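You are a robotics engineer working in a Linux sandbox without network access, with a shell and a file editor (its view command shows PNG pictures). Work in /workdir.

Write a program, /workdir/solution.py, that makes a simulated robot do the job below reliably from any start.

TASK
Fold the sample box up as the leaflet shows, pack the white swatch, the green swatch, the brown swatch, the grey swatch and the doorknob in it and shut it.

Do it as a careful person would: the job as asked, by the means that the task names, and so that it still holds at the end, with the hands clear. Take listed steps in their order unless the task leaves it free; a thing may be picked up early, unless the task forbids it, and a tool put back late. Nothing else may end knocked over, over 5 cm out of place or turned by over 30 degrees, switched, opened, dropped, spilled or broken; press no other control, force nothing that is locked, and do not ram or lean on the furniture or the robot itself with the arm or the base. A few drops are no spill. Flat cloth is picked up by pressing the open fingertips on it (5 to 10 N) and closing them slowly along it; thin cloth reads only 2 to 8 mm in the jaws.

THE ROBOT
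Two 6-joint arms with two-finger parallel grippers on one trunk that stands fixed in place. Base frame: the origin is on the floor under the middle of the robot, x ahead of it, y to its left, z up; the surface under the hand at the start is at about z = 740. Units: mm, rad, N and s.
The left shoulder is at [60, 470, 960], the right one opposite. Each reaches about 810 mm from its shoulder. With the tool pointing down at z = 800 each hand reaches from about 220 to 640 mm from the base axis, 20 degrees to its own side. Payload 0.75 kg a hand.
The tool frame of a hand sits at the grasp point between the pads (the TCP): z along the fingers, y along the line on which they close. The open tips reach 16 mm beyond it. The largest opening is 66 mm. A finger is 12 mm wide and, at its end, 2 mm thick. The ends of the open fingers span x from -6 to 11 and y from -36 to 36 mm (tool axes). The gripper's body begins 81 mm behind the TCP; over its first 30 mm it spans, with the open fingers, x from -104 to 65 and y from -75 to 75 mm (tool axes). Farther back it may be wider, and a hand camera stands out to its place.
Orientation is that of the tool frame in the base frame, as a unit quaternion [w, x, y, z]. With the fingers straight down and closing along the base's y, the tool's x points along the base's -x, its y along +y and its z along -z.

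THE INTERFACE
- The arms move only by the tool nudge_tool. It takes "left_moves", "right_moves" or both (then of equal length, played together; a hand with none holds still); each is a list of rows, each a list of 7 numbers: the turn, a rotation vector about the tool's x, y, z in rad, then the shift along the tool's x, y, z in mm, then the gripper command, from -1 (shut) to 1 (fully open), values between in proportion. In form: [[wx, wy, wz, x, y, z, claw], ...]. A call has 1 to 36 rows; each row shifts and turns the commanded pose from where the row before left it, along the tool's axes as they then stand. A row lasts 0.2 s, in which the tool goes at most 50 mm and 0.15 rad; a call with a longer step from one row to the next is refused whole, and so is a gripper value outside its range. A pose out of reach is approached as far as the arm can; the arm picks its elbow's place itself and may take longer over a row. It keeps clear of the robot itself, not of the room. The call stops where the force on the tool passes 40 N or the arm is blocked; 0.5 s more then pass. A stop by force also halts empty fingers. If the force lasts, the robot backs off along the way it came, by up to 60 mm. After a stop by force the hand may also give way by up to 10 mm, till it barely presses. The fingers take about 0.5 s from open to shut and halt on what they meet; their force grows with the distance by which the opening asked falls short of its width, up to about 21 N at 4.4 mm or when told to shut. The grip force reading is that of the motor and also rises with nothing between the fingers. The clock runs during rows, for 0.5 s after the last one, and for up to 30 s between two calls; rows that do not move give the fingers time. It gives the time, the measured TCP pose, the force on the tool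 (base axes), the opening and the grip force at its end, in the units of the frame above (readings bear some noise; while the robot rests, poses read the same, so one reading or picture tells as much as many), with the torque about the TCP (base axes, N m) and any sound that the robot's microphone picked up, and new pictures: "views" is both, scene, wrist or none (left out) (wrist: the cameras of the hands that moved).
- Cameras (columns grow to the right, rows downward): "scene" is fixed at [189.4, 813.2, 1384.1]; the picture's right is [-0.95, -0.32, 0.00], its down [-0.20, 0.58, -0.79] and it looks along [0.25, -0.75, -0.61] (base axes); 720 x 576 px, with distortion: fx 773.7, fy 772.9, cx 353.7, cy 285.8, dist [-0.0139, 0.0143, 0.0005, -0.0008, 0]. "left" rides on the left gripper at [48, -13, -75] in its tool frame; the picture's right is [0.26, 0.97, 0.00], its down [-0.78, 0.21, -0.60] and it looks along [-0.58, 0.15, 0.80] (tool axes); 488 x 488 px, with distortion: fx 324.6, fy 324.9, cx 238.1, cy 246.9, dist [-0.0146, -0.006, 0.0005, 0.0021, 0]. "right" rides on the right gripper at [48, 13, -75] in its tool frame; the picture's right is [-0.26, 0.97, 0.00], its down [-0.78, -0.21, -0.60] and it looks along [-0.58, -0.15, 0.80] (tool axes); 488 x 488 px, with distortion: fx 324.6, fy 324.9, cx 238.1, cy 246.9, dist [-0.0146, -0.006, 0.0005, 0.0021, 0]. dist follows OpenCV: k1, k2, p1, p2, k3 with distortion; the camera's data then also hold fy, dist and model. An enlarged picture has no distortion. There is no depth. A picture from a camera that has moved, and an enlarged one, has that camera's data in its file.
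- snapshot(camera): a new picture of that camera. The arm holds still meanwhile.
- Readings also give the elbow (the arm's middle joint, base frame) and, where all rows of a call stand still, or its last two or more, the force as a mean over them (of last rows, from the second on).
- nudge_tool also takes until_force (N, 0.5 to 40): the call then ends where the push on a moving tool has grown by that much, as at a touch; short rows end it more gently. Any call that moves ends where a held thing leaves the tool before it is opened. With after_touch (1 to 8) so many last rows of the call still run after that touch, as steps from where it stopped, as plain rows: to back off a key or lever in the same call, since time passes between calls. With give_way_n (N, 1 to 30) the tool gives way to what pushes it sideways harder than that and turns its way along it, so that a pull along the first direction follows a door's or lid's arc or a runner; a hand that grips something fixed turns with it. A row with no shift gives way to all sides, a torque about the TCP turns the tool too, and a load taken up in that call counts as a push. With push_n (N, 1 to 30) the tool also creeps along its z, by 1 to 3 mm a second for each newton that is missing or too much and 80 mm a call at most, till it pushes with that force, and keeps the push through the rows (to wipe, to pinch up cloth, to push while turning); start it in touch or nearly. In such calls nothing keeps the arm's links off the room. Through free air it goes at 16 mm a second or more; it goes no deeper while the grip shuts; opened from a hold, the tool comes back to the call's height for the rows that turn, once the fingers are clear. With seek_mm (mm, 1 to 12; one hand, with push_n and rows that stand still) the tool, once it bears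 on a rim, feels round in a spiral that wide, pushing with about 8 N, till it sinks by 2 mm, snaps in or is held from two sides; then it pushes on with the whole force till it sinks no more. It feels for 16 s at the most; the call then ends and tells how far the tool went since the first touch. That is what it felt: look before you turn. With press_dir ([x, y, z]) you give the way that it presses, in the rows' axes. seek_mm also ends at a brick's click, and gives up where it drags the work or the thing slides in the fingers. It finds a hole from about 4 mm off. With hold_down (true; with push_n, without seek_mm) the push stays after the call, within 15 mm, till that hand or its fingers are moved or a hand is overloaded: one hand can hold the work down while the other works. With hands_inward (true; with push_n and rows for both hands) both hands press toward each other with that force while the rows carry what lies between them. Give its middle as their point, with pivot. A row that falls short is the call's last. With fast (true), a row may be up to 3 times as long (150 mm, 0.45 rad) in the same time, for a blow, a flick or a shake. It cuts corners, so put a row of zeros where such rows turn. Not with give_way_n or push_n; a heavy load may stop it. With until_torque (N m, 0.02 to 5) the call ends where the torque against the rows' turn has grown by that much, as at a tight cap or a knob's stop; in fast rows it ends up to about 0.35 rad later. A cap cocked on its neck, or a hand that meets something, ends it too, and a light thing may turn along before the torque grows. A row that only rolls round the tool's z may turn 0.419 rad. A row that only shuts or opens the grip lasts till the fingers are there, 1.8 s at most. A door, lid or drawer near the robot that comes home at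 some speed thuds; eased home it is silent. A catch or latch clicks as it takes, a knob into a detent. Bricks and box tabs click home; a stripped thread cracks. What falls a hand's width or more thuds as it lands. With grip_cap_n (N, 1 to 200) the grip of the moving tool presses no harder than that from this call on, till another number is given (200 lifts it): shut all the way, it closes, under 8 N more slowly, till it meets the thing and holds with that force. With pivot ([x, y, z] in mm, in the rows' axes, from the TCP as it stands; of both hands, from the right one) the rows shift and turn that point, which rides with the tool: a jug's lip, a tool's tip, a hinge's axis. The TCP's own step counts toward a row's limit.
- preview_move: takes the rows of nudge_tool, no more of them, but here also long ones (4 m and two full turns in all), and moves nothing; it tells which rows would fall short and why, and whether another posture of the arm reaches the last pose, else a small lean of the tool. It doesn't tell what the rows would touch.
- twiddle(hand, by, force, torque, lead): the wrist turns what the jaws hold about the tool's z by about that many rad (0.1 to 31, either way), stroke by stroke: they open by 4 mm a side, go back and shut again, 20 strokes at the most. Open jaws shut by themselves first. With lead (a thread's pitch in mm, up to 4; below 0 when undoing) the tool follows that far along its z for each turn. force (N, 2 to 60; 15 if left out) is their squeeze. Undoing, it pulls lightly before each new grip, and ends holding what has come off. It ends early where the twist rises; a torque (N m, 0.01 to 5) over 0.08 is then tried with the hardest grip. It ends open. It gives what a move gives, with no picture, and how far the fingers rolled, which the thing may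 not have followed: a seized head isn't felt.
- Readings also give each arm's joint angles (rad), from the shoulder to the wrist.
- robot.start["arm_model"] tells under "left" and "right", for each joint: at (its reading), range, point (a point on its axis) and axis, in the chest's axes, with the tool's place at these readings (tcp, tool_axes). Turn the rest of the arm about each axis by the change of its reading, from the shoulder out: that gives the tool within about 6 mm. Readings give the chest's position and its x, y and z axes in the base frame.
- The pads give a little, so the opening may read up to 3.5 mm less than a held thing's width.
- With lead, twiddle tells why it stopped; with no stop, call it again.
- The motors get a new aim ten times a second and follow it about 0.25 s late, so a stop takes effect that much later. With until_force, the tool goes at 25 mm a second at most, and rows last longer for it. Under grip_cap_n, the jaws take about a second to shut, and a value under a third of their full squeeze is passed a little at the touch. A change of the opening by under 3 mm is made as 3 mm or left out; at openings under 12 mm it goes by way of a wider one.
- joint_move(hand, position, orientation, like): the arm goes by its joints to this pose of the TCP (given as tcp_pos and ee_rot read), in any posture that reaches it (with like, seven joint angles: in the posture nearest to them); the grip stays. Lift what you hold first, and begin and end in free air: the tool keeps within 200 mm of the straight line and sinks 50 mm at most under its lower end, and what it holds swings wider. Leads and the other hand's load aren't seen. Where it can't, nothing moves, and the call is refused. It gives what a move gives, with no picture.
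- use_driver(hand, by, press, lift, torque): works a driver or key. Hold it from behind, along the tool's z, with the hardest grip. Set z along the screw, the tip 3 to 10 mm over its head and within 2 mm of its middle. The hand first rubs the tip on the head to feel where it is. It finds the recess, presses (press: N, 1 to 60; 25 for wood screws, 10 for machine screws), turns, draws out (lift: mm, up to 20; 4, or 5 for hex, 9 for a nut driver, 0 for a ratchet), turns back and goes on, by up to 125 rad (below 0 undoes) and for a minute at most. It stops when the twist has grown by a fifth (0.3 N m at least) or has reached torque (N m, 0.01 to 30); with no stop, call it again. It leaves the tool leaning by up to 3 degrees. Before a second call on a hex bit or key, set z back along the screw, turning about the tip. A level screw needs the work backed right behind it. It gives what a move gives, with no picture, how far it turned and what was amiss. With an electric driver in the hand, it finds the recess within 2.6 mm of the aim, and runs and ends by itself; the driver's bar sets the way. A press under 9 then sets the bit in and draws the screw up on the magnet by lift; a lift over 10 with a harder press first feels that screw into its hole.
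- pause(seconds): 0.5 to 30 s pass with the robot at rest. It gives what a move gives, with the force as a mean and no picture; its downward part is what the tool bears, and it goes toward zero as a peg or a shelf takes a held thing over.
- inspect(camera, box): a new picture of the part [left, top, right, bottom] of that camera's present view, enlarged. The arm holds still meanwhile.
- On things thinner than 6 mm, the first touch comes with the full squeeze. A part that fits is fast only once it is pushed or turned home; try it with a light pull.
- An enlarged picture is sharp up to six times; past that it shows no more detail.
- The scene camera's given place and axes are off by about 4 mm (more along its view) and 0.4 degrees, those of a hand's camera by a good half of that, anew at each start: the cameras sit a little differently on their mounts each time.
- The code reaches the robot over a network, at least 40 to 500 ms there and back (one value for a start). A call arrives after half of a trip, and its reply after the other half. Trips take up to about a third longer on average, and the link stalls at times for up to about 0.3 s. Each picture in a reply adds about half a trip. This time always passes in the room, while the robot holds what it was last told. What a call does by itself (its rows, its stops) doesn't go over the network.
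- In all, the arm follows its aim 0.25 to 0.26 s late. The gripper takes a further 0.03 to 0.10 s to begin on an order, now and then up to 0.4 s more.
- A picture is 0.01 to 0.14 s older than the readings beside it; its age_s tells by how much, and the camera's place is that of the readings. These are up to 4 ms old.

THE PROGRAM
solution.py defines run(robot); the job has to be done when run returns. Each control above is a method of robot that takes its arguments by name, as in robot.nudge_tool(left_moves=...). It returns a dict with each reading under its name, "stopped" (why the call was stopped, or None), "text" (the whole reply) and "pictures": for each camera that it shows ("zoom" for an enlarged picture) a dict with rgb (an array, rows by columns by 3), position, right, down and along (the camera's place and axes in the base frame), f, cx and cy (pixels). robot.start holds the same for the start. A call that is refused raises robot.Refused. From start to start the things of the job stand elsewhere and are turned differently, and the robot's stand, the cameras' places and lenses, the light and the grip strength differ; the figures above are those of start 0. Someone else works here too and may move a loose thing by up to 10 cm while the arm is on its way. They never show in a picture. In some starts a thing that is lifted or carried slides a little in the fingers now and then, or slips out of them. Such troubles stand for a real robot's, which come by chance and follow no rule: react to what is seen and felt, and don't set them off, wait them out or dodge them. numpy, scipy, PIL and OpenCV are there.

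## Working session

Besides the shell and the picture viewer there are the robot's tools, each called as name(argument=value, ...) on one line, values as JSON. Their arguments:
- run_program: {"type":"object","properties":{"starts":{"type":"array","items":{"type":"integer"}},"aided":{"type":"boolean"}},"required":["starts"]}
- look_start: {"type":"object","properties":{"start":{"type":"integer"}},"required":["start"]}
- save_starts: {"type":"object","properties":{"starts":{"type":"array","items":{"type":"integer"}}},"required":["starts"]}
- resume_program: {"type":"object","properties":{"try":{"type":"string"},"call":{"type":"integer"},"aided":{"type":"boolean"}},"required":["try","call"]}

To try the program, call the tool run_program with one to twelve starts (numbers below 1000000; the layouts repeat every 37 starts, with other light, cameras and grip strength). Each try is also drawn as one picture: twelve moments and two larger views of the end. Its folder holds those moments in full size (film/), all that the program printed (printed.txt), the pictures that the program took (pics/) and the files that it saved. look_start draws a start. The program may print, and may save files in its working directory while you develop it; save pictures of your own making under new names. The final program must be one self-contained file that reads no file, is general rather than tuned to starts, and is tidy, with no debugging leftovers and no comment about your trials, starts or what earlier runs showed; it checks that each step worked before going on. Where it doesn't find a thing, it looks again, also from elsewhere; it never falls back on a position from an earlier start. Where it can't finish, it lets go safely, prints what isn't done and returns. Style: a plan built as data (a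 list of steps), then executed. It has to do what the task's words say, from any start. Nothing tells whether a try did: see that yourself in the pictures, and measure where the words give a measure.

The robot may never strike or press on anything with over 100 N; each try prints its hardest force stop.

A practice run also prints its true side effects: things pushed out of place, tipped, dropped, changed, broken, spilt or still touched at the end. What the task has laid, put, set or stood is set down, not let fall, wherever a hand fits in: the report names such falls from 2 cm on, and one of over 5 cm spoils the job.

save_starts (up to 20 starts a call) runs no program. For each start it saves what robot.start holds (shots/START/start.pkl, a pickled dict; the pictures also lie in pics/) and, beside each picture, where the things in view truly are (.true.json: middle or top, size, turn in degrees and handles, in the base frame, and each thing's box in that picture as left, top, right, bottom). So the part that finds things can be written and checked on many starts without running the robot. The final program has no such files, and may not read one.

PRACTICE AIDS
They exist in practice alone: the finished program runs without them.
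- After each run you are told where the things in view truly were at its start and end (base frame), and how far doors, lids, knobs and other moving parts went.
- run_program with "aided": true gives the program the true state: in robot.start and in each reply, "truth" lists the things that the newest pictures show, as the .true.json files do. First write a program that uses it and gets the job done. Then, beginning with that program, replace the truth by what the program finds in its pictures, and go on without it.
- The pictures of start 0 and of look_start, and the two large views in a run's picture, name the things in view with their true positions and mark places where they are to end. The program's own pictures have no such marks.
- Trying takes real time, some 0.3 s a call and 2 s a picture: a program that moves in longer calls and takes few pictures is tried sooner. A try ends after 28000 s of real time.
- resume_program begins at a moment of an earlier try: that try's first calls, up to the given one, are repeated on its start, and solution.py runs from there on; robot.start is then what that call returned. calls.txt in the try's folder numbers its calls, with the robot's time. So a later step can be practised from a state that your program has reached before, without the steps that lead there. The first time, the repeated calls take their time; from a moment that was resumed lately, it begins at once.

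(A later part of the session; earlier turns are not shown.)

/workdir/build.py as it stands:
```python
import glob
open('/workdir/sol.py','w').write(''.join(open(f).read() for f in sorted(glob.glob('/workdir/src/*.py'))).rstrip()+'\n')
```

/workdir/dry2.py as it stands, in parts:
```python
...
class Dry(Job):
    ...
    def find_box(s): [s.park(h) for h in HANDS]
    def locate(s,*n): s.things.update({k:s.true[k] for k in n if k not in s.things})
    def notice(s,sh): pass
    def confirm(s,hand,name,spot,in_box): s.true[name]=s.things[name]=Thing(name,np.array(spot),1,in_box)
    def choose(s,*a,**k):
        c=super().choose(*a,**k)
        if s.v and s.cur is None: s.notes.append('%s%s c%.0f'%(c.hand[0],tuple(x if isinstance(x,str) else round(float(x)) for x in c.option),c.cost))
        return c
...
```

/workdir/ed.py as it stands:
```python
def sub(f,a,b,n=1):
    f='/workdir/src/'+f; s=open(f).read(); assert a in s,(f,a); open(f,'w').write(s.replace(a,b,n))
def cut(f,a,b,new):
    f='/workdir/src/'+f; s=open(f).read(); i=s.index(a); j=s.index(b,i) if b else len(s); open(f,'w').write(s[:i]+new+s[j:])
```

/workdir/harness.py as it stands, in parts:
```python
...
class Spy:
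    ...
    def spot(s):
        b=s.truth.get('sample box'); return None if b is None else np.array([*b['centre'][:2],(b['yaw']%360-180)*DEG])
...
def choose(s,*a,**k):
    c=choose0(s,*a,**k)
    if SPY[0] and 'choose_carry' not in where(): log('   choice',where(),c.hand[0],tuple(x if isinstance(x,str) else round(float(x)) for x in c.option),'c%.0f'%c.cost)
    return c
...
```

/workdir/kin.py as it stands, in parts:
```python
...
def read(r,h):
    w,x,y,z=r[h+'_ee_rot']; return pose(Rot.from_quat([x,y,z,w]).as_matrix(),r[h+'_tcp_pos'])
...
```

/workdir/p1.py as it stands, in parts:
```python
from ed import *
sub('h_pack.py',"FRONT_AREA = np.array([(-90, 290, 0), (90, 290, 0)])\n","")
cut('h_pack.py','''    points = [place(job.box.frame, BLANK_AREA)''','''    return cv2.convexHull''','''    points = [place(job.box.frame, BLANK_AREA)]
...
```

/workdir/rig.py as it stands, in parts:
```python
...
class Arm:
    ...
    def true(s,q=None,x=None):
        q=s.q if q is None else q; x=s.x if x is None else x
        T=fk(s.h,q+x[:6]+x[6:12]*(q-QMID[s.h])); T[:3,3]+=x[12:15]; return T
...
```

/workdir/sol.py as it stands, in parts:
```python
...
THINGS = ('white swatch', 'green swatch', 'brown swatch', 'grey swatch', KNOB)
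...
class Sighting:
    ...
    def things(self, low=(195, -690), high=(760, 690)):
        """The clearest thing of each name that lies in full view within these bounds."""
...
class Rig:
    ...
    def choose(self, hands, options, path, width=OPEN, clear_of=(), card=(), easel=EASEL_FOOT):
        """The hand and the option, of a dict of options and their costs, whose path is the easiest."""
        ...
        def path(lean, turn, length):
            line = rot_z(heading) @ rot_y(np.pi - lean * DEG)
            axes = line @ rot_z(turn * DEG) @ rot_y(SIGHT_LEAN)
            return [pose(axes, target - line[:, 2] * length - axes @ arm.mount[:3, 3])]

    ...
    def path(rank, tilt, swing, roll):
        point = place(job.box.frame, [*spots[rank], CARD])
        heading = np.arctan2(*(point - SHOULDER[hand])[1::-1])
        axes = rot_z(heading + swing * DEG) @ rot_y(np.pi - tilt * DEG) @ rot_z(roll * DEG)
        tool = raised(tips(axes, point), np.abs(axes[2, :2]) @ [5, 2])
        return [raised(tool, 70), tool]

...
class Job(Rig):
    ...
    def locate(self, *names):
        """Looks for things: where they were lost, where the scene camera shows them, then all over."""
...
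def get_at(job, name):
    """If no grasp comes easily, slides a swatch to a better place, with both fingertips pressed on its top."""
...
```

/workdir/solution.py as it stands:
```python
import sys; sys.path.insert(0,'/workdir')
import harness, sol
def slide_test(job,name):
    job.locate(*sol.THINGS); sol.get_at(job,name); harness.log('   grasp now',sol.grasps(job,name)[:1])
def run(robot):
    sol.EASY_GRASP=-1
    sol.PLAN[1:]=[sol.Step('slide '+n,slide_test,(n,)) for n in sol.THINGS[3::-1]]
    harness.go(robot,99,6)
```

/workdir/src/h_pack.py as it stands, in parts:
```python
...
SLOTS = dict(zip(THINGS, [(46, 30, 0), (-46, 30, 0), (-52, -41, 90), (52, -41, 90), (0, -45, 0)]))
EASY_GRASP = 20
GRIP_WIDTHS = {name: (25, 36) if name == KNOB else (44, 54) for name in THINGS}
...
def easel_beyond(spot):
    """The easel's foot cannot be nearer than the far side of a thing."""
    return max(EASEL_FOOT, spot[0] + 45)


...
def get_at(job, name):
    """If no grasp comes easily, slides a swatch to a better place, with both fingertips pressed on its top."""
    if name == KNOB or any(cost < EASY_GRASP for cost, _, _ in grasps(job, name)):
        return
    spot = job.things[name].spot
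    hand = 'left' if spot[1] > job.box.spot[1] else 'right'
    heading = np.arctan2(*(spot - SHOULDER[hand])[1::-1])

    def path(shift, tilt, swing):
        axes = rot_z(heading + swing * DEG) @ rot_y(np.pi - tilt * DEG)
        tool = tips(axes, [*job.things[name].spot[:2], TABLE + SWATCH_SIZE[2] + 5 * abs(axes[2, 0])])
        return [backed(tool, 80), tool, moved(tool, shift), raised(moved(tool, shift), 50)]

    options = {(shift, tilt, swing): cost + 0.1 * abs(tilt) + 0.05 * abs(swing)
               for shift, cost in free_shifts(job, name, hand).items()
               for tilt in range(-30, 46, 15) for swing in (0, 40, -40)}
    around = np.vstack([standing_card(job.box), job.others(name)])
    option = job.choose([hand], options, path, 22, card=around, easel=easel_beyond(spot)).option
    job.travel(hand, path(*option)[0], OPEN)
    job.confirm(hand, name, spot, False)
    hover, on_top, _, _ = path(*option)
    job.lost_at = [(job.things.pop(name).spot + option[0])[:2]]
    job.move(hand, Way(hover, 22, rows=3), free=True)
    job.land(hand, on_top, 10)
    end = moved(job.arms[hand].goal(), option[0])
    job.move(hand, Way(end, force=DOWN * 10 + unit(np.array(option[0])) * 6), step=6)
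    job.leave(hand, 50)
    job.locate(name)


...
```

```bash
cd /workdir; sed -i 's/x if isinstance(x,str) else round(float(x))/x if isinstance(x,str) else tuple(map(int,x)) if isinstance(x,tuple) else round(float(x))/' harness.py dry2.py; sed -i "s/'choose_carry' not in where()/'choose_carry' not in where() and 'grasps' not in where()/" harness.py; cat > /tmp/d.py <<'E'
import sys; sys.path.insert(0,'/workdir')
from dry2 import *
import sol
sol.EASY_GRASP=-1
bad=0
for n in range(37):
    j=Dry(n,True); j.locate(*THINGS)
    for name in THINGS[3::-1]:
        j.notes=[]; j.cur=None; j.worst={}; p=j.things[name].spot; t=time.time()
        o=sol.grasps; sol.grasps=lambda *a:[]
        try: j.cur=None; sol.get_at(j,name)
        except Trouble as e: print(n,name,p.round(),e); bad+=1
        sol.grasps=o
        if n in (13,34,2,8) or time.time()-t>3: print(n,name,p.round(),j.notes,'%.1f'%(time.time()-t))
E
python3 /tmp/d.py
```

```text
2 grey swatch [ 330. -444.   -3.] ['r((120, 90, 0), 0, 0) c7'] 0.1
2 brown swatch [647. 309.   2.] ['l((-120, 60, 0), 30, 40) c14'] 0.1
2 green swatch [427. 389.  -2.] ['l((60, 30, 0), 0, 0) c2'] 0.1
2 white swatch [330. 341.  -1.] ['l((0, 60, 0), 0, 0) c17'] 0.1
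8 grey swatch [ 526. -340.    2.] ['r((-60, 0, 0), 15, 0) c4'] 0.1
8 brown swatch [593. 480.   1.] ['l((-90, 0, 0), 0, 0) c4'] 0.1
8 green swatch [412. 421.  -3.] ['l((60, -30, 0), 0, 0) c3'] 0.0
8 white swatch [247. 486.  -2.] ['l((120, 0, 0), -15, 0) c17'] 0.1
13 grey swatch [ 537. -316.    1.] ['r((-60, -30, 0), 15, 0) c4'] 0.1
13 brown swatch [697. 458.   2.] ['l((-120, 0, 0), 15, 0) c18'] 0.1
13 green swatch [434. 439.   1.] ['l((60, 0, 0), 0, 0) c2'] 0.1
13 white swatch [613. 299.  -3.] ['l((-120, 60, 0), 15, -40) c9'] 0.1
34 grey swatch [ 611. -372.    3.] ['r((-120, -60, 0), 0, -40) c6'] 0.1
34 brown swatch [658. 277.   1.] ['l((-120, 30, 0), 30, -40) c17'] 0.1
34 green swatch [496. 405.  -2.] ['l((0, 30, 0), 0, 0) c2'] 0.1
34 white swatch [334. 261.  -2.] ['l((90, 30, 0), 0, 0) c5'] 0.1
```

run_program(starts=[198,182], aided=true)

```text
start 198: the program ran to its end; ended at 146 s after 72 calls; force stops 0; side effects: none; picture: runs/087_start198/film.png
truly, at the start (base frame, mm): sample box middle [411.0, 78.0, 741.0], turned 174.0 degrees; white swatch middle [613.0, 299.0, 749.0], turned -159.0 degrees; sample box inside top [410.0, 76.0, 743.0], turned 174.0 degrees; green swatch middle [434.0, 439.0, 749.0], turned 64.0 degrees; brown swatch middle [697.0, 458.0, 749.0], turned 86.0 degrees; grey swatch middle [537.0, -316.0, 749.0], turned 67.0 degrees; doorknob middle [365.0, -399.0, 751.0], turned 82.0 degrees; sample box inner wall middle [429.0, 251.0, 741.0], turned to -0.0 degrees (shut 90.0, open 0.0); sample box wall top middle [426.0, 223.0, 741.0], turned to -0.0 degrees (shut 90.0, open 0.0); sample box front wall middle [423.0, 195.0, 741.0], turned to -0.0 degrees (shut 90.0, open 0.0); sample box right front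 ear middle [292.0, 209.0, 741.0], turned to -0.0 degrees (shut 90.0, open 0.0); sample box right lid wing middle [265.0, -140.0, 741.0], turned to 0.0 degrees (shut 90.0, open 0.0); sample box left front ear middle [554.0, 181.0, 741.0], turned to -0.0 degrees (shut 90.0, open 0.0); sample box right back ear middle [267.0, -24.0, 741.0], turned to 0.0 degrees (shut 90.0, open 0.0); sample box lid middle [386.0, -150.0, 741.0], turned to 0.0 degrees (shut 90.0, open 0.0); sample box back wall middle [398.0, -39.0, 741.0], turned to -0.0 degrees (shut 90.0, open 0.0)
truly, at the end (base frame, mm): sample box middle [411.0, 78.0, 741.0], turned 174.0 degrees; white swatch middle [520.0, 327.0, 749.0], turned -160.0 degrees; sample box inside top [410.0, 76.0, 743.0], turned 174.0 degrees; green swatch middle [497.0, 440.0, 749.0], turned 64.0 degrees; brown swatch middle [578.0, 457.0, 749.0], turned 86.0 degrees; grey swatch middle [475.0, -346.0, 749.0], turned 68.0 degrees; doorknob middle [365.0, -399.0, 751.0], turned 82.0 degrees; sample box lid flap middle [375.0, -257.0, 741.0], turned to 0.0 degrees (shut 90.0, open 0.0); sample box right front ear middle [292.0, 209.0, 741.0], turned to -0.0 degrees (shut 90.0, open 0.0); sample box inner wall middle [429.0, 251.0, 741.0], turned to -0.0 degrees (shut 90.0, open 0.0); sample box wall top middle [426.0, 223.0, 741.0], turned to -0.0 degrees (shut 90.0, open 0.0); sample box front wall middle [423.0, 195.0, 741.0], turned to -0.0 degrees (shut 90.0, open 0.0); sample box right lid wing middle [265.0, -140.0, 741.0], turned to 0.0 degrees (shut 90.0, open 0.0); sample box lid middle [386.0, -150.0, 741.0], turned to 0.0 degrees (shut 90.0, open 0.0); sample box right side middle [279.0, 92.0, 741.0], turned to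 0.0 degrees (shut 90.0, open 0.0); sample box left lid wing middle [507.0, -166.0, 741.0], turned to 0.0 degrees (shut 90.0, open 0.0)
truly, parts that move: sample box inner wall turns from 90 (shut) to 0 (open) degrees: -0 at the start, -0 to -0 on the way, -0 at the end; sample box wall top turns from 90 (shut) to 0 (open) degrees: -0 at the start, -0 to -0 on the way, -0 at the end; sample box front wall turns from 90 (shut) to 0 (open) degrees: -0 at the start, -0 to -0 on the way, -0 at the end; sample box right front ear turns from 90 (shut) to 0 (open) degrees: -0 at the start, -0 to -0 on the way, -0 at the end; sample box right lid wing turns from 90 (shut) to 0 (open) degrees: 0 at the start, 0 to 0 on the way, 0 at the end; sample box left front ear turns from 90 (shut) to 0 (open) degrees: -0 at the start, -0 to -0 on the way, -0 at the end; sample box right back ear turns from 90 (shut) to 0 (open) degrees: 0 at the start, 0 to 0 on the way, 0 at the end; sample box lid turns from 90 (shut) to 0 (open) degrees: 0 at the start, 0 to 0 on the way, 0 at the end
The box is folded, packed and shut.

start 182: the program ran to its end; ended at 150 s after 75 calls; force stops 0; side effects: none; picture: runs/087_start182/film.png
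truly, at the start (base frame, mm): sample box middle [457.0, 18.0, 741.0], turned 177.0 degrees; white swatch middle [334.0, 261.0, 749.0], turned -87.0 degrees; sample box inside top [457.0, 16.0, 743.0], turned 177.0 degrees; green swatch middle [496.0, 405.0, 749.0], turned -99.0 degrees; brown swatch middle [658.0, 277.0, 749.0], turned 65.0 degrees; grey swatch middle [611.0, -372.0, 749.0], turned 151.0 degrees; doorknob middle [365.0, -435.0, 751.0], turned 76.0 degrees; sample box right front ear middle [331.0, 142.0, 741.0], turned to -0.0 degrees (shut 90.0, open 0.0); sample box inner wall middle [465.0, 192.0, 741.0], turned to -0.0 degrees (shut 90.0, open 0.0); sample box wall top middle [464.0, 164.0, 741.0], turned to -0.0 degrees (shut 90.0, open 0.0); sample box front wall middle [462.0, 135.0, 741.0], turned to -0.0 degrees (shut 90.0, open 0.0); sample box right back ear middle [319.0, -92.0, 741.0], turned to 0.0 degrees (shut 90.0, open 0.0); sample box right side middle [325.0, 24.0, 741.0], turned to 0.0 degrees (shut 90.0, open 0.0); sample box right lid wing middle [323.0, -208.0, 741.0], turned to 0.0 degrees (shut 90.0, open 0.0); sample box back wall middle [451.0, -99.0, 741.0], turned to -0.0 degrees (shut 90.0, open 0.0); sample box left front ear middle [594.0, 129.0, 741.0], turned to -0.0 degrees (shut 90.0, open 0.0)
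truly, at the end (base frame, mm): sample box middle [457.0, 18.0, 741.0], turned 177.0 degrees; white swatch middle [427.0, 292.0, 749.0], turned -86.0 degrees; sample box inside top [457.0, 16.0, 743.0], turned 177.0 degrees; green swatch middle [496.0, 439.0, 749.0], turned -98.0 degrees; brown swatch middle [536.0, 306.0, 749.0], turned 64.0 degrees; grey swatch middle [488.0, -433.0, 749.0], turned 151.0 degrees; doorknob middle [365.0, -435.0, 751.0], turned 76.0 degrees; sample box lid flap middle [440.0, -319.0, 741.0], turned to 0.0 degrees (shut 90.0, open 0.0); sample box right lid wing middle [323.0, -208.0, 741.0], turned to 0.0 degrees (shut 90.0, open 0.0); sample box lid middle [445.0, -211.0, 741.0], turned to 0.0 degrees (shut 90.0, open 0.0); sample box right front ear middle [331.0, 142.0, 741.0], turned to -0.0 degrees (shut 90.0, open 0.0); sample box inner wall middle [465.0, 192.0, 741.0], turned to -0.0 degrees (shut 90.0, open 0.0); sample box wall top middle [464.0, 164.0, 741.0], turned to -0.0 degrees (shut 90.0, open 0.0); sample box front wall middle [462.0, 135.0, 741.0], turned to -0.0 degrees (shut 90.0, open 0.0); sample box left lid wing middle [567.0, -221.0, 741.0], turned to 0.0 degrees (shut 90.0, open 0.0); sample box back wall middle [451.0, -99.0, 741.0], turned to -0.0 degrees (shut 90.0, open 0.0)
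truly, parts that move: sample box right front ear turns from 90 (shut) to 0 (open) degrees: -0 at the start, -0 to -0 on the way, -0 at the end; sample box inner wall turns from 90 (shut) to 0 (open) degrees: -0 at the start, -0 to -0 on the way, -0 at the end; sample box wall top turns from 90 (shut) to 0 (open) degrees: -0 at the start, -0 to -0 on the way, -0 at the end; sample box front wall turns from 90 (shut) to 0 (open) degrees: -0 at the start, -0 to -0 on the way, -0 at the end; sample box right back ear turns from 90 (shut) to 0 (open) degrees: 0 at the start, 0 to 0 on the way, 0 at the end; sample box right side turns from 90 (shut) to 0 (open) degrees: 0 at the start, 0 to 0 on the way, 0 at the end; sample box right lid wing turns from 90 (shut) to 0 (open) degrees: 0 at the start, 0 to 0 on the way, 0 at the end; sample box back wall turns from 90 (shut) to 0 (open) degrees: -0 at the start, -0 to -0 on the way, -0 at the end
The box is folded, packed and shut.
```

```bash
cd /workdir; cat > /tmp/e.py <<'E'
from ed import *
sub('h_pack.py','EASY_GRASP = 20','EASY_GRASP = 15')
sub('h_pack.py','''    option = job.choose([hand], options, path, 22, card=around, easel=easel_beyond(spot)).option
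''','''    try:
        option = job.choose([hand], options, path, 22, card=around, easel=easel_beyond(spot)).option
    except NoWay:
        return
''')
E
PYTHONPATH=/workdir python3 /tmp/e.py; python3 build.py; python3 - <<'E'
s=open('/workdir/dry2.py').read()
s=s.replace("def locate(s,*n): s.things.update(","def locate(s,*n):\n        if s.lost_at and len(n)==1 and n[0] not in s.things and sys._getframe(1).f_code.co_name=='get_at': s.true[n[0]]=s.true[n[0]]._replace(spot=np.r_[s.lost_at.pop(),s.true[n[0]].spot[2]]); print('   slid',n[0],s.true[n[0]].spot.round())\n        s.things.update(")
open('/workdir/dry2.py','w').write(s)
E
cat dryall.sh; bash dryall.sh q 2>&1 | grep -v total | cut -c1-200; awk 'length>120' sol.py
```

```text
export OMP_NUM_THREADS=1 OPENBLAS_NUM_THREADS=1
python3 dry2.py ${1:-q} ${2:-99} $(seq 0 18) > /tmp/dryA.txt 2>&1 &
python3 dry2.py ${1:-q} ${2:-99} $(seq 19 36) > /tmp/dryB.txt 2>&1; wait; cat /tmp/dryA.txt /tmp/dryB.txt
   slid brown swatch [527. 399.   2.]
6 pack the doorknob 27s cpu0.2 {'room': -26, 'thing': 7} r (20, -30, 0) -> [400. -58. 330.]
   slid brown swatch [577. 458.   2.]
   slid green swatch [546. 317.  -2.]
   slid green swatch [466. 314.  -1.]
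   slid brown swatch [538. 367.   1.]
```

```bash
cd /workdir; cp sol.py solution.py; cp sol.py sol_ctx18b.py; md5sum solution.py
```

```text
d37c4ecdeac2df416a7dfd026e697a00  solution.py
```

run_program(starts=[235,219,224,228,205,217,200,201,202,203,204,206])

```text
start 235: the program ran to its end; ended at 1465 s after 688 calls; force stops 0; side effects: none; picture: runs/088_start235/film.png
truly, at the start (base frame, mm): sample box middle [411.0, 78.0, 741.0], turned 174.0 degrees; white swatch middle [613.0, 299.0, 749.0], turned -159.0 degrees; sample box inside top [410.0, 76.0, 743.0], turned 174.0 degrees; green swatch middle [434.0, 439.0, 749.0], turned 64.0 degrees; brown swatch middle [697.0, 458.0, 749.0], turned 86.0 degrees; grey swatch middle [537.0, -316.0, 749.0], turned 67.0 degrees; doorknob middle [365.0, -399.0, 751.0], turned 82.0 degrees; sample box right front ear middle [292.0, 209.0, 741.0], turned to -0.0 degrees (shut 90.0, open 0.0); sample box front wall middle [423.0, 195.0, 741.0], turned to -0.0 degrees (shut 90.0, open 0.0); sample box wall top middle [426.0, 223.0, 741.0], turned to -0.0 degrees (shut 90.0, open 0.0); sample box inner wall middle [429.0, 251.0, 741.0], turned to -0.0 degrees (shut 90.0, open 0.0); sample box lid middle [386.0, -150.0, 741.0], turned to 0.0 degrees (shut 90.0, open 0.0); sample box right lid wing middle [265.0, -140.0, 741.0], turned to 0.0 degrees (shut 90.0, open 0.0); sample box back wall middle [398.0, -39.0, 741.0], turned to -0.0 degrees (shut 90.0, open 0.0); sample box right side middle [279.0, 92.0, 741.0], turned to 0.0 degrees (shut 90.0, open 0.0); sample box right back ear middle [267.0, -24.0, 741.0], turned to 0.0 degrees (shut 90.0, open 0.0)
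truly, at the end (base frame, mm): sample box middle [398.0, -10.0, 741.0], turned -179.0 degrees; sample box right back ear middle [320.0, -99.0, 767.0], turned to 90.2 degrees (shut 90.0, open 0.0); sample box back wall middle [399.0, -103.0, 767.0], turned to 87.5 degrees (shut 90.0, open 0.0); sample box right front ear middle [319.0, 78.0, 767.0], turned to 89.6 degrees (shut 90.0, open 0.0); sample box wall top middle [397.0, 79.0, 793.0], turned to 90.0 degrees (shut 90.0, open 0.0); sample box front wall middle [397.0, 82.0, 767.0], turned to 89.4 degrees (shut 90.0, open 0.0); sample box lid flap middle [397.0, 70.0, 776.0], turned to 88.5 degrees (shut 90.0, open 0.0); sample box right lid wing middle [298.0, -14.0, 775.0], turned to 96.7 degrees (shut 90.0, open 0.0); sample box lid middle [398.0, -17.0, 795.0], turned to 91.0 degrees (shut 90.0, open 0.0); sample box right side middle [291.0, -11.0, 767.0], turned to 89.2 degrees (shut 90.0, open 0.0)
truly, parts that move: sample box right front ear turns from 90 (shut) to 0 (open) degrees: -0 at the start, -1.6 to 132 on the way, 89.6 at the end; sample box front wall turns from 90 (shut) to 0 (open) degrees: -0 at the start, -1.3 to 90.8 on the way, 89.4 at the end; sample box wall top turns from 90 (shut) to 0 (open) degrees: -0 at the start, -0.1 to 112.2 on the way, 90 at the end; sample box inner wall turns from 90 (shut) to 0 (open) degrees: -0 at the start, -1.3 to 109.3 on the way, 89.2 at the end; sample box lid turns from 90 (shut) to 0 (open) degrees: 0 at the start, -0.8 to 91 on the way, 91 at the end; sample box right lid wing turns from 90 (shut) to 0 (open) degrees: 0 at the start, 0 to 166.1 on the way, 96.7 at the end; sample box back wall turns from 90 (shut) to 0 (open) degrees: -0 at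 the start, -0.7 to 90.5 on the way, 87.5 at the end; sample box right side turns from 90 (shut) to 0 (open) degrees: 0 at the start, 0 to 135.1 on the way, 89.2 at the end
Trying to pack the brown swatch: there is no way to carry the brown swatch.
The box is folded, packed and shut.

start 219: the program ran to its end; ended at 1605 s after 706 calls; force stops 0; side effects: none; picture: runs/088_start219/film.png
truly, at the start (base frame, mm): sample box middle [457.0, 18.0, 741.0], turned 177.0 degrees; white swatch middle [334.0, 261.0, 749.0], turned -87.0 degrees; sample box inside top [457.0, 16.0, 743.0], turned 177.0 degrees; green swatch middle [496.0, 405.0, 749.0], turned -99.0 degrees; brown swatch middle [658.0, 277.0, 749.0], turned 65.0 degrees; grey swatch middle [611.0, -372.0, 749.0], turned 151.0 degrees; doorknob middle [365.0, -435.0, 751.0], turned 76.0 degrees; sample box right back ear middle [319.0, -92.0, 741.0], turned to 0.0 degrees (shut 90.0, open 0.0); sample box right lid wing middle [323.0, -208.0, 741.0], turned to 0.0 degrees (shut 90.0, open 0.0); sample box back wall middle [451.0, -99.0, 741.0], turned to -0.0 degrees (shut 90.0, open 0.0); sample box lid middle [445.0, -211.0, 741.0], turned to 0.0 degrees (shut 90.0, open 0.0); sample box right side middle [325.0, 24.0, 741.0], turned to 0.0 degrees (shut 90.0, open 0.0); sample box right front ear middle [331.0, 142.0, 741.0], turned to -0.0 degrees (shut 90.0, open 0.0); sample box front wall middle [462.0, 135.0, 741.0], turned to -0.0 degrees (shut 90.0, open 0.0); sample box wall top middle [464.0, 164.0, 741.0], turned to -0.0 degrees (shut 90.0, open 0.0); sample box lid flap middle [440.0, -319.0, 741.0], turned to 0.0 degrees (shut 90.0, open 0.0)
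truly, at the end (base frame, mm): sample box middle [403.0, -14.0, 741.0], turned -180.0 degrees; sample box right back ear middle [326.0, -103.0, 767.0], turned to 90.0 degrees (shut 90.0, open 0.0); sample box back wall middle [404.0, -107.0, 767.0], turned to 87.5 degrees (shut 90.0, open 0.0); sample box wall top middle [403.0, 75.0, 793.0], turned to 90.2 degrees (shut 90.0, open 0.0); sample box front wall middle [403.0, 78.0, 767.0], turned to 89.4 degrees (shut 90.0, open 0.0); sample box lid flap middle [403.0, 66.0, 774.0], turned to 88.1 degrees (shut 90.0, open 0.0); sample box right lid wing middle [303.0, -18.0, 774.0], turned to 96.2 degrees (shut 90.0, open 0.0); sample box lid middle [403.0, -21.0, 794.0], turned to 91.5 degrees (shut 90.0, open 0.0); sample box right side middle [297.0, -15.0, 767.0], turned to 89.5 degrees (shut 90.0, open 0.0)
truly, parts that move: sample box right back ear turns from 90 (shut) to 0 (open) degrees: 0 at the start, -2.8 to 155.2 on the way, 90 at the end; sample box right lid wing turns from 90 (shut) to 0 (open) degrees: 0 at the start, 0 to 164.2 on the way, 96.2 at the end; sample box back wall turns from 90 (shut) to 0 (open) degrees: -0 at the start, -0.8 to 90.5 on the way, 87.5 at the end; sample box lid turns from 90 (shut) to 0 (open) degrees: 0 at the start, -0.9 to 91.5 on the way, 91.5 at the end; sample box right side turns from 90 (shut) to 0 (open) degrees: 0 at the start, 0 to 135.3 on the way, 89.5 at the end; sample box right front ear turns from 90 (shut) to 0 (open) degrees: -0 at the start, -2.8 to 131.4 on the way, 89.6 at the end; sample box front wall turns from 90 (shut) to 0 (open) degrees: -0 at the start, -2.4 to 90.5 on the way, 89.4 at the end; sample box wall top turns from 90 (shut)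 to 0 (open) degrees: -0 at the start, -0.1 to 106.3 on the way, 90.2 at the end
Trying to turn in the far back ear: the right arm cannot follow its path.
The box is folded, packed and shut.

start 224: the program ran to its end; ended at 1506 s after 707 calls; force stops 0; side effects: none; picture: runs/088_start224/film.png
truly, at the start (base frame, mm): sample box middle [413.0, 85.0, 741.0], turned -173.0 degrees; white swatch middle [330.0, 341.0, 749.0], turned -82.0 degrees; sample box inside top [413.0, 84.0, 743.0], turned -173.0 degrees; green swatch middle [427.0, 389.0, 749.0], turned -132.0 degrees; brown swatch middle [647.0, 309.0, 749.0], turned 96.0 degrees; grey swatch middle [330.0, -444.0, 749.0], turned -169.0 degrees; doorknob middle [355.0, -336.0, 751.0], turned -91.0 degrees; sample box right back ear middle [295.0, -46.0, 741.0], turned to 0.0 degrees (shut 90.0, open 0.0); sample box right lid wing middle [319.0, -160.0, 741.0], turned to 0.0 degrees (shut 90.0, open 0.0); sample box inner wall middle [393.0, 259.0, 741.0], turned to -0.0 degrees (shut 90.0, open 0.0); sample box back wall middle [427.0, -31.0, 741.0], turned to -0.0 degrees (shut 90.0, open 0.0); sample box wall top middle [396.0, 230.0, 741.0], turned to -0.0 degrees (shut 90.0, open 0.0); sample box lid middle [439.0, -143.0, 741.0], turned to 0.0 degrees (shut 90.0, open 0.0); sample box left front ear middle [531.0, 217.0, 741.0], turned to -0.0 degrees (shut 90.0, open 0.0); sample box front wall middle [400.0, 202.0, 741.0], turned to -0.0 degrees (shut 90.0, open 0.0); sample box right side middle [282.0, 70.0, 741.0], turned to 0.0 degrees (shut 90.0, open 0.0)
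truly, at the end (base frame, mm): sample box middle [397.0, -14.0, 741.0], turned 180.0 degrees; sample box right back ear middle [318.0, -102.0, 767.0], turned to 89.9 degrees (shut 90.0, open 0.0); sample box back wall middle [396.0, -106.0, 767.0], turned to 87.6 degrees (shut 90.0, open 0.0); sample box wall top middle [397.0, 75.0, 793.0], turned to 90.5 degrees (shut 90.0, open 0.0); sample box front wall middle [397.0, 78.0, 767.0], turned to 89.4 degrees (shut 90.0, open 0.0); sample box inner wall middle [397.0, 71.0, 767.0], turned to 88.7 degrees (shut 90.0, open 0.0); sample box lid flap middle [397.0, 67.0, 771.0], turned to 87.3 degrees (shut 90.0, open 0.0); sample box right lid wing middle [297.0, -17.0, 773.0], turned to 96.4 degrees (shut 90.0, open 0.0); sample box lid middle [397.0, -21.0, 792.0], turned to 92.4 degrees (shut 90.0, open 0.0); sample box right side middle [290.0, -13.0, 767.0], turned to 89.3 degrees (shut 90.0, open 0.0)
truly, parts that move: sample box right back ear turns from 90 (shut) to 0 (open) degrees: 0 at the start, -2 to 155.2 on the way, 89.9 at the end; sample box right lid wing turns from 90 (shut) to 0 (open) degrees: 0 at the start, 0 to 164.2 on the way, 96.4 at the end; sample box inner wall turns from 90 (shut) to 0 (open) degrees: -0 at the start, -0.2 to 109 on the way, 88.7 at the end; sample box back wall turns from 90 (shut) to 0 (open) degrees: -0 at the start, -0.7 to 90.5 on the way, 87.6 at the end; sample box wall top turns from 90 (shut) to 0 (open) degrees: -0 at the start, -0.1 to 110.7 on the way, 90.5 at the end; sample box lid turns from 90 (shut) to 0 (open) degrees: 0 at the start, -0.7 to 92.4 on the way, 92.4 at the end; sample box left front ear turns from 90 (shut) to 0 (open) degrees: -0 at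 the start, -0 to 132.1 on the way, 89.6 at the end; sample box front wall turns from 90 (shut) to 0 (open) degrees: -0 at the start, -0.6 to 90.6 on the way, 89.4 at the end
The box is folded, packed and shut.

start 228: the program ran to its end; ended at 1707 s after 752 calls; force stops 0; side effects: none; picture: runs/088_start228/film.png
truly, at the start (base frame, mm): sample box middle [460.0, 70.0, 741.0], turned 175.0 degrees; white swatch middle [372.0, 385.0, 749.0], turned 47.0 degrees; sample box inside top [460.0, 69.0, 743.0], turned 175.0 degrees; green swatch middle [583.0, 357.0, 749.0], turned 118.0 degrees; brown swatch middle [616.0, 460.0, 749.0], turned 178.0 degrees; grey swatch middle [594.0, -334.0, 749.0], turned 175.0 degrees; doorknob middle [712.0, -268.0, 751.0], turned 0.0 degrees; sample box right back ear middle [319.0, -34.0, 741.0], turned to 0.0 degrees (shut 90.0, open 0.0); sample box right lid wing middle [319.0, -151.0, 741.0], turned to 0.0 degrees (shut 90.0, open 0.0); sample box back wall middle [450.0, -47.0, 741.0], turned to -0.0 degrees (shut 90.0, open 0.0); sample box lid middle [440.0, -158.0, 741.0], turned to 0.0 degrees (shut 90.0, open 0.0); sample box right side middle [329.0, 82.0, 741.0], turned to 0.0 degrees (shut 90.0, open 0.0); sample box lid flap middle [431.0, -265.0, 741.0], turned to 0.0 degrees (shut 90.0, open 0.0); sample box left back ear middle [582.0, -58.0, 741.0], turned to 0.0 degrees (shut 90.0, open 0.0); sample box left lid wing middle [562.0, -172.0, 741.0], turned to 0.0 degrees (shut 90.0, open 0.0); sample box right front ear middle [339.0, 199.0, 741.0], turned to -0.0 degrees (shut 90.0, open 0.0)
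truly, at the end (base frame, mm): sample box middle [403.0, -10.0, 741.0], turned 180.0 degrees; sample box right back ear middle [324.0, -97.0, 767.0], turned to 91.0 degrees (shut 90.0, open 0.0); sample box back wall middle [402.0, -102.0, 767.0], turned to 89.3 degrees (shut 90.0, open 0.0); sample box right front ear middle [326.0, 79.0, 767.0], turned to 89.6 degrees (shut 90.0, open 0.0); sample box wall top middle [403.0, 79.0, 793.0], turned to 90.5 degrees (shut 90.0, open 0.0); sample box front wall middle [403.0, 82.0, 767.0], turned to 89.4 degrees (shut 90.0, open 0.0); sample box lid flap middle [403.0, 71.0, 771.0], turned to 89.2 degrees (shut 90.0, open 0.0); sample box right lid wing middle [303.0, -12.0, 772.0], turned to 96.3 degrees (shut 90.0, open 0.0); sample box lid middle [403.0, -16.0, 792.0], turned to 90.9 degrees (shut 90.0, open 0.0); sample box right side middle [296.0, -9.0, 767.0], turned to 89.3 degrees (shut 90.0, open 0.0)
truly, parts that move: sample box right back ear turns from 90 (shut) to 0 (open) degrees: 0 at the start, -1.3 to 155.3 on the way, 91 at the end; sample box right lid wing turns from 90 (shut) to 0 (open) degrees: 0 at the start, 0 to 165.6 on the way, 96.3 at the end; sample box back wall turns from 90 (shut) to 0 (open) degrees: -0 at the start, -1 to 90.5 on the way, 89.3 at the end; sample box lid turns from 90 (shut) to 0 (open) degrees: 0 at the start, -0.7 to 90.9 on the way, 90.9 at the end; sample box right side turns from 90 (shut) to 0 (open) degrees: 0 at the start, 0 to 134.2 on the way, 89.3 at the end; sample box lid flap turns from 90 (shut) to 0 (open) degrees: 0 at the start, 0 to 124.8 on the way, 89.2 at the end; sample box left back ear turns from 90 (shut) to 0 (open) degrees: 0 at the start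, 0 to 155.1 on the way, 89.6 at the end; sample box left lid wing turns from 90 (shut) to 0 (open) degrees: 0 at the start, 0 to 160.5 on the way, 92.2 at the end
Trying to raise the front wall and lock it over the ears: the tabs have not clicked home.
The box is folded, packed and shut.

start 205: the program ran to its end; ended at 1668 s after 730 calls; force stops 0; side effects: none; picture: runs/088_start205/film.png
truly, at the start (base frame, mm): sample box middle [467.0, 37.0, 741.0], turned 157.0 degrees; white swatch middle [357.0, 305.0, 749.0], turned -123.0 degrees; sample box inside top [467.0, 35.0, 743.0], turned 157.0 degrees; green swatch middle [666.0, 257.0, 749.0], turned -138.0 degrees; brown swatch middle [555.0, 410.0, 749.0], turned -24.0 degrees; grey swatch middle [568.0, -425.0, 749.0], turned 90.0 degrees; doorknob middle [408.0, -363.0, 751.0], turned -82.0 degrees; sample box right lid wing middle [265.0, -130.0, 741.0], turned to 0.0 degrees (shut 90.0, open 0.0); sample box lid middle [378.0, -175.0, 741.0], turned to 0.0 degrees (shut 90.0, open 0.0); sample box right side middle [346.0, 88.0, 741.0], turned to 0.0 degrees (shut 90.0, open 0.0); sample box back wall middle [422.0, -72.0, 741.0], turned to -0.0 degrees (shut 90.0, open 0.0); sample box right front ear middle [391.0, 196.0, 741.0], turned to -0.0 degrees (shut 90.0, open 0.0); sample box right back ear middle [300.0, -20.0, 741.0], turned to 0.0 degrees (shut 90.0, open 0.0); sample box lid flap middle [337.0, -274.0, 741.0], turned to 0.0 degrees (shut 90.0, open 0.0); sample box left lid wing middle [489.0, -225.0, 741.0], turned to 0.0 degrees (shut 90.0, open 0.0); sample box front wall middle [513.0, 145.0, 741.0], turned to -0.0 degrees (shut 90.0, open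 0.0)
truly, at the end (base frame, mm): sample box right back ear middle [323.0, -104.0, 767.0], turned to 89.7 degrees (shut 90.0, open 0.0); sample box back wall middle [401.0, -107.0, 767.0], turned to 89.3 degrees (shut 90.0, open 0.0); sample box wall top middle [402.0, 73.0, 793.0], turned to 90.2 degrees (shut 90.0, open 0.0); sample box front wall middle [402.0, 76.0, 767.0], turned to 89.4 degrees (shut 90.0, open 0.0); sample box lid flap middle [402.0, 66.0, 771.0], turned to 89.2 degrees (shut 90.0, open 0.0); sample box right lid wing middle [302.0, -17.0, 772.0], turned to 96.6 degrees (shut 90.0, open 0.0); sample box lid middle [401.0, -21.0, 792.0], turned to 90.8 degrees (shut 90.0, open 0.0); sample box right side middle [295.0, -15.0, 767.0], turned to 89.2 degrees (shut 90.0, open 0.0)
truly, parts that move: sample box right lid wing turns from 90 (shut) to 0 (open) degrees: 0 at the start, 0 to 163.9 on the way, 96.6 at the end; sample box lid turns from 90 (shut) to 0 (open) degrees: 0 at the start, -0.8 to 90.8 on the way, 90.8 at the end; sample box right side turns from 90 (shut) to 0 (open) degrees: 0 at the start, 0 to 135 on the way, 89.2 at the end; sample box back wall turns from 90 (shut) to 0 (open) degrees: -0 at the start, -0.6 to 90.5 on the way, 89.3 at the end; sample box right front ear turns from 90 (shut) to 0 (open) degrees: -0 at the start, -1.3 to 132.5 on the way, 89.6 at the end; sample box right back ear turns from 90 (shut) to 0 (open) degrees: 0 at the start, -1.3 to 155.2 on the way, 89.7 at the end; sample box lid flap turns from 90 (shut) to 0 (open) degrees: 0 at the start, 0 to 125.4 on the way, 89.2 at the end; sample box left lid wing turns from 90 (shut) to 0 (open) degrees: 0 at the start, 0 to 160 on the way,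 93.5 at the end
Trying to see that the doorknob is out of the way: something slipped out of the right hand.
Trying to pack the grey swatch: something slipped out of the right hand.
The box is folded, packed and shut.

start 217: the program ran to its end; ended at 1975 s after 909 calls; force stops 3, the hardest at 40 N; side effects: none; picture: runs/088_start217/film.png
truly, at the start (base frame, mm): sample box middle [395.0, 26.0, 741.0], turned 163.0 degrees; white swatch middle [417.0, 339.0, 749.0], turned -98.0 degrees; sample box inside top [394.0, 24.0, 743.0], turned 163.0 degrees; green swatch middle [586.0, 224.0, 749.0], turned -74.0 degrees; brown swatch middle [659.0, 382.0, 749.0], turned -87.0 degrees; grey swatch middle [376.0, -442.0, 749.0], turned 142.0 degrees; doorknob middle [559.0, -306.0, 751.0], turned -173.0 degrees; sample box lid middle [329.0, -194.0, 741.0], turned to 0.0 degrees (shut 90.0, open 0.0); sample box back wall middle [361.0, -87.0, 741.0], turned to -0.0 degrees (shut 90.0, open 0.0); sample box left lid wing middle [445.0, -232.0, 741.0], turned to 0.0 degrees (shut 90.0, open 0.0); sample box left back ear middle [488.0, -124.0, 741.0], turned to 0.0 degrees (shut 90.0, open 0.0); sample box lid flap middle [298.0, -297.0, 741.0], turned to 0.0 degrees (shut 90.0, open 0.0); sample box right back ear middle [235.0, -48.0, 741.0], turned to 0.0 degrees (shut 90.0, open 0.0); sample box left side middle [521.0, -12.0, 741.0], turned to 0.0 degrees (shut 90.0, open 0.0); sample box right front ear middle [302.0, 176.0, 741.0], turned to -0.0 degrees (shut 90.0, open 0.0); sample box inner wall middle [445.0, 193.0, 741.0], turned to -0.0 degrees (shut 90.0, open 0.0)
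truly, at the end (base frame, mm): sample box middle [440.0, 2.0, 741.0], turned -165.0 degrees; white swatch middle [481.0, 40.0, 752.0], turned 16.0 degrees; sample box inside top [441.0, 1.0, 743.0], turned -165.0 degrees; green swatch middle [387.0, 16.0, 752.0], turned -166.0 degrees; brown swatch middle [396.0, -46.0, 752.0], turned -76.0 degrees; grey swatch middle [512.0, -17.0, 752.0], turned 17.0 degrees; doorknob middle [450.0, -43.0, 754.0], turned -107.0 degrees; sample box right lid wing middle [367.0, -110.0, 867.0], turned to 95.2 degrees (shut 90.0, open 0.0); sample box lid middle [469.0, -104.0, 867.0], turned to 47.6 degrees (shut 90.0, open 0.0); sample box lid flap middle [460.0, -71.0, 956.0], turned to 69.8 degrees (shut 90.0, open 0.0); sample box right back ear middle [388.0, -103.0, 767.0], turned to 90.9 degrees (shut 90.0, open 0.0); sample box wall top middle [418.0, 88.0, 793.0], turned to 89.2 degrees (shut 90.0, open 0.0); sample box front wall middle [417.0, 91.0, 767.0], turned to 89.4 degrees (shut 90.0, open 0.0); sample box inner wall middle [419.0, 84.0, 768.0], turned to 90.0 degrees (shut 90.0, open 0.0); sample box back wall middle [468.0, -102.0, 762.0], turned to 51.2 degrees (shut 90.0, open 0.0); sample box right side middle [338.0, -25.0, 767.0], turned to 90.0 degrees (shut 90.0, open 0.0)
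truly, parts that move: sample box lid turns from 90 (shut) to 0 (open) degrees: 0 at the start, -2.2 to 79.7 on the way, 47.6 at the end; sample box back wall turns from 90 (shut) to 0 (open) degrees: -0 at the start, -0.9 to 90.5 on the way, 51.2 at the end; sample box left lid wing turns from 90 (shut) to 0 (open) degrees: 0 at the start, 0 to 158.4 on the way, 87 at the end; sample box left back ear turns from 90 (shut) to 0 (open) degrees: 0 at the start, 0 to 154.8 on the way, 99.9 at the end; sample box lid flap turns from 90 (shut) to 0 (open) degrees: 0 at the start, 0 to 126.7 on the way, 69.8 at the end; sample box right back ear turns from 90 (shut) to 0 (open) degrees: 0 at the start, -0.3 to 154.6 on the way, 90.9 at the end; sample box left side turns from 90 (shut) to 0 (open) degrees: 0 at the start, 0 to 131.4 on the way, 89.6 at the end; sample box right front ear turns from 90 (shut) to 0 (open) degrees: -0 at the start, -0 to 132.3 on the way, 89.6 at the end
Trying to pack the white swatch: something slipped out of the left hand.
Trying to pack the grey swatch: something slipped out of the right hand.
Trying to pack the grey swatch: the right hand did not get where it was sent.
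Trying to shut the lid: the left hand did not get where it was sent.
Trying to shut the lid: the box is not to be seen as it should be.
Trying to shut the lid: the right hand met something hard.
Trying to shut the lid: the right hand met something hard.
Trying to shut the lid: the right hand met something hard.
Not done: shut the lid

start 200: the program ran to its end; ended at 1517 s after 717 calls; force stops 0; side effects: none; picture: runs/088_start200/film.png
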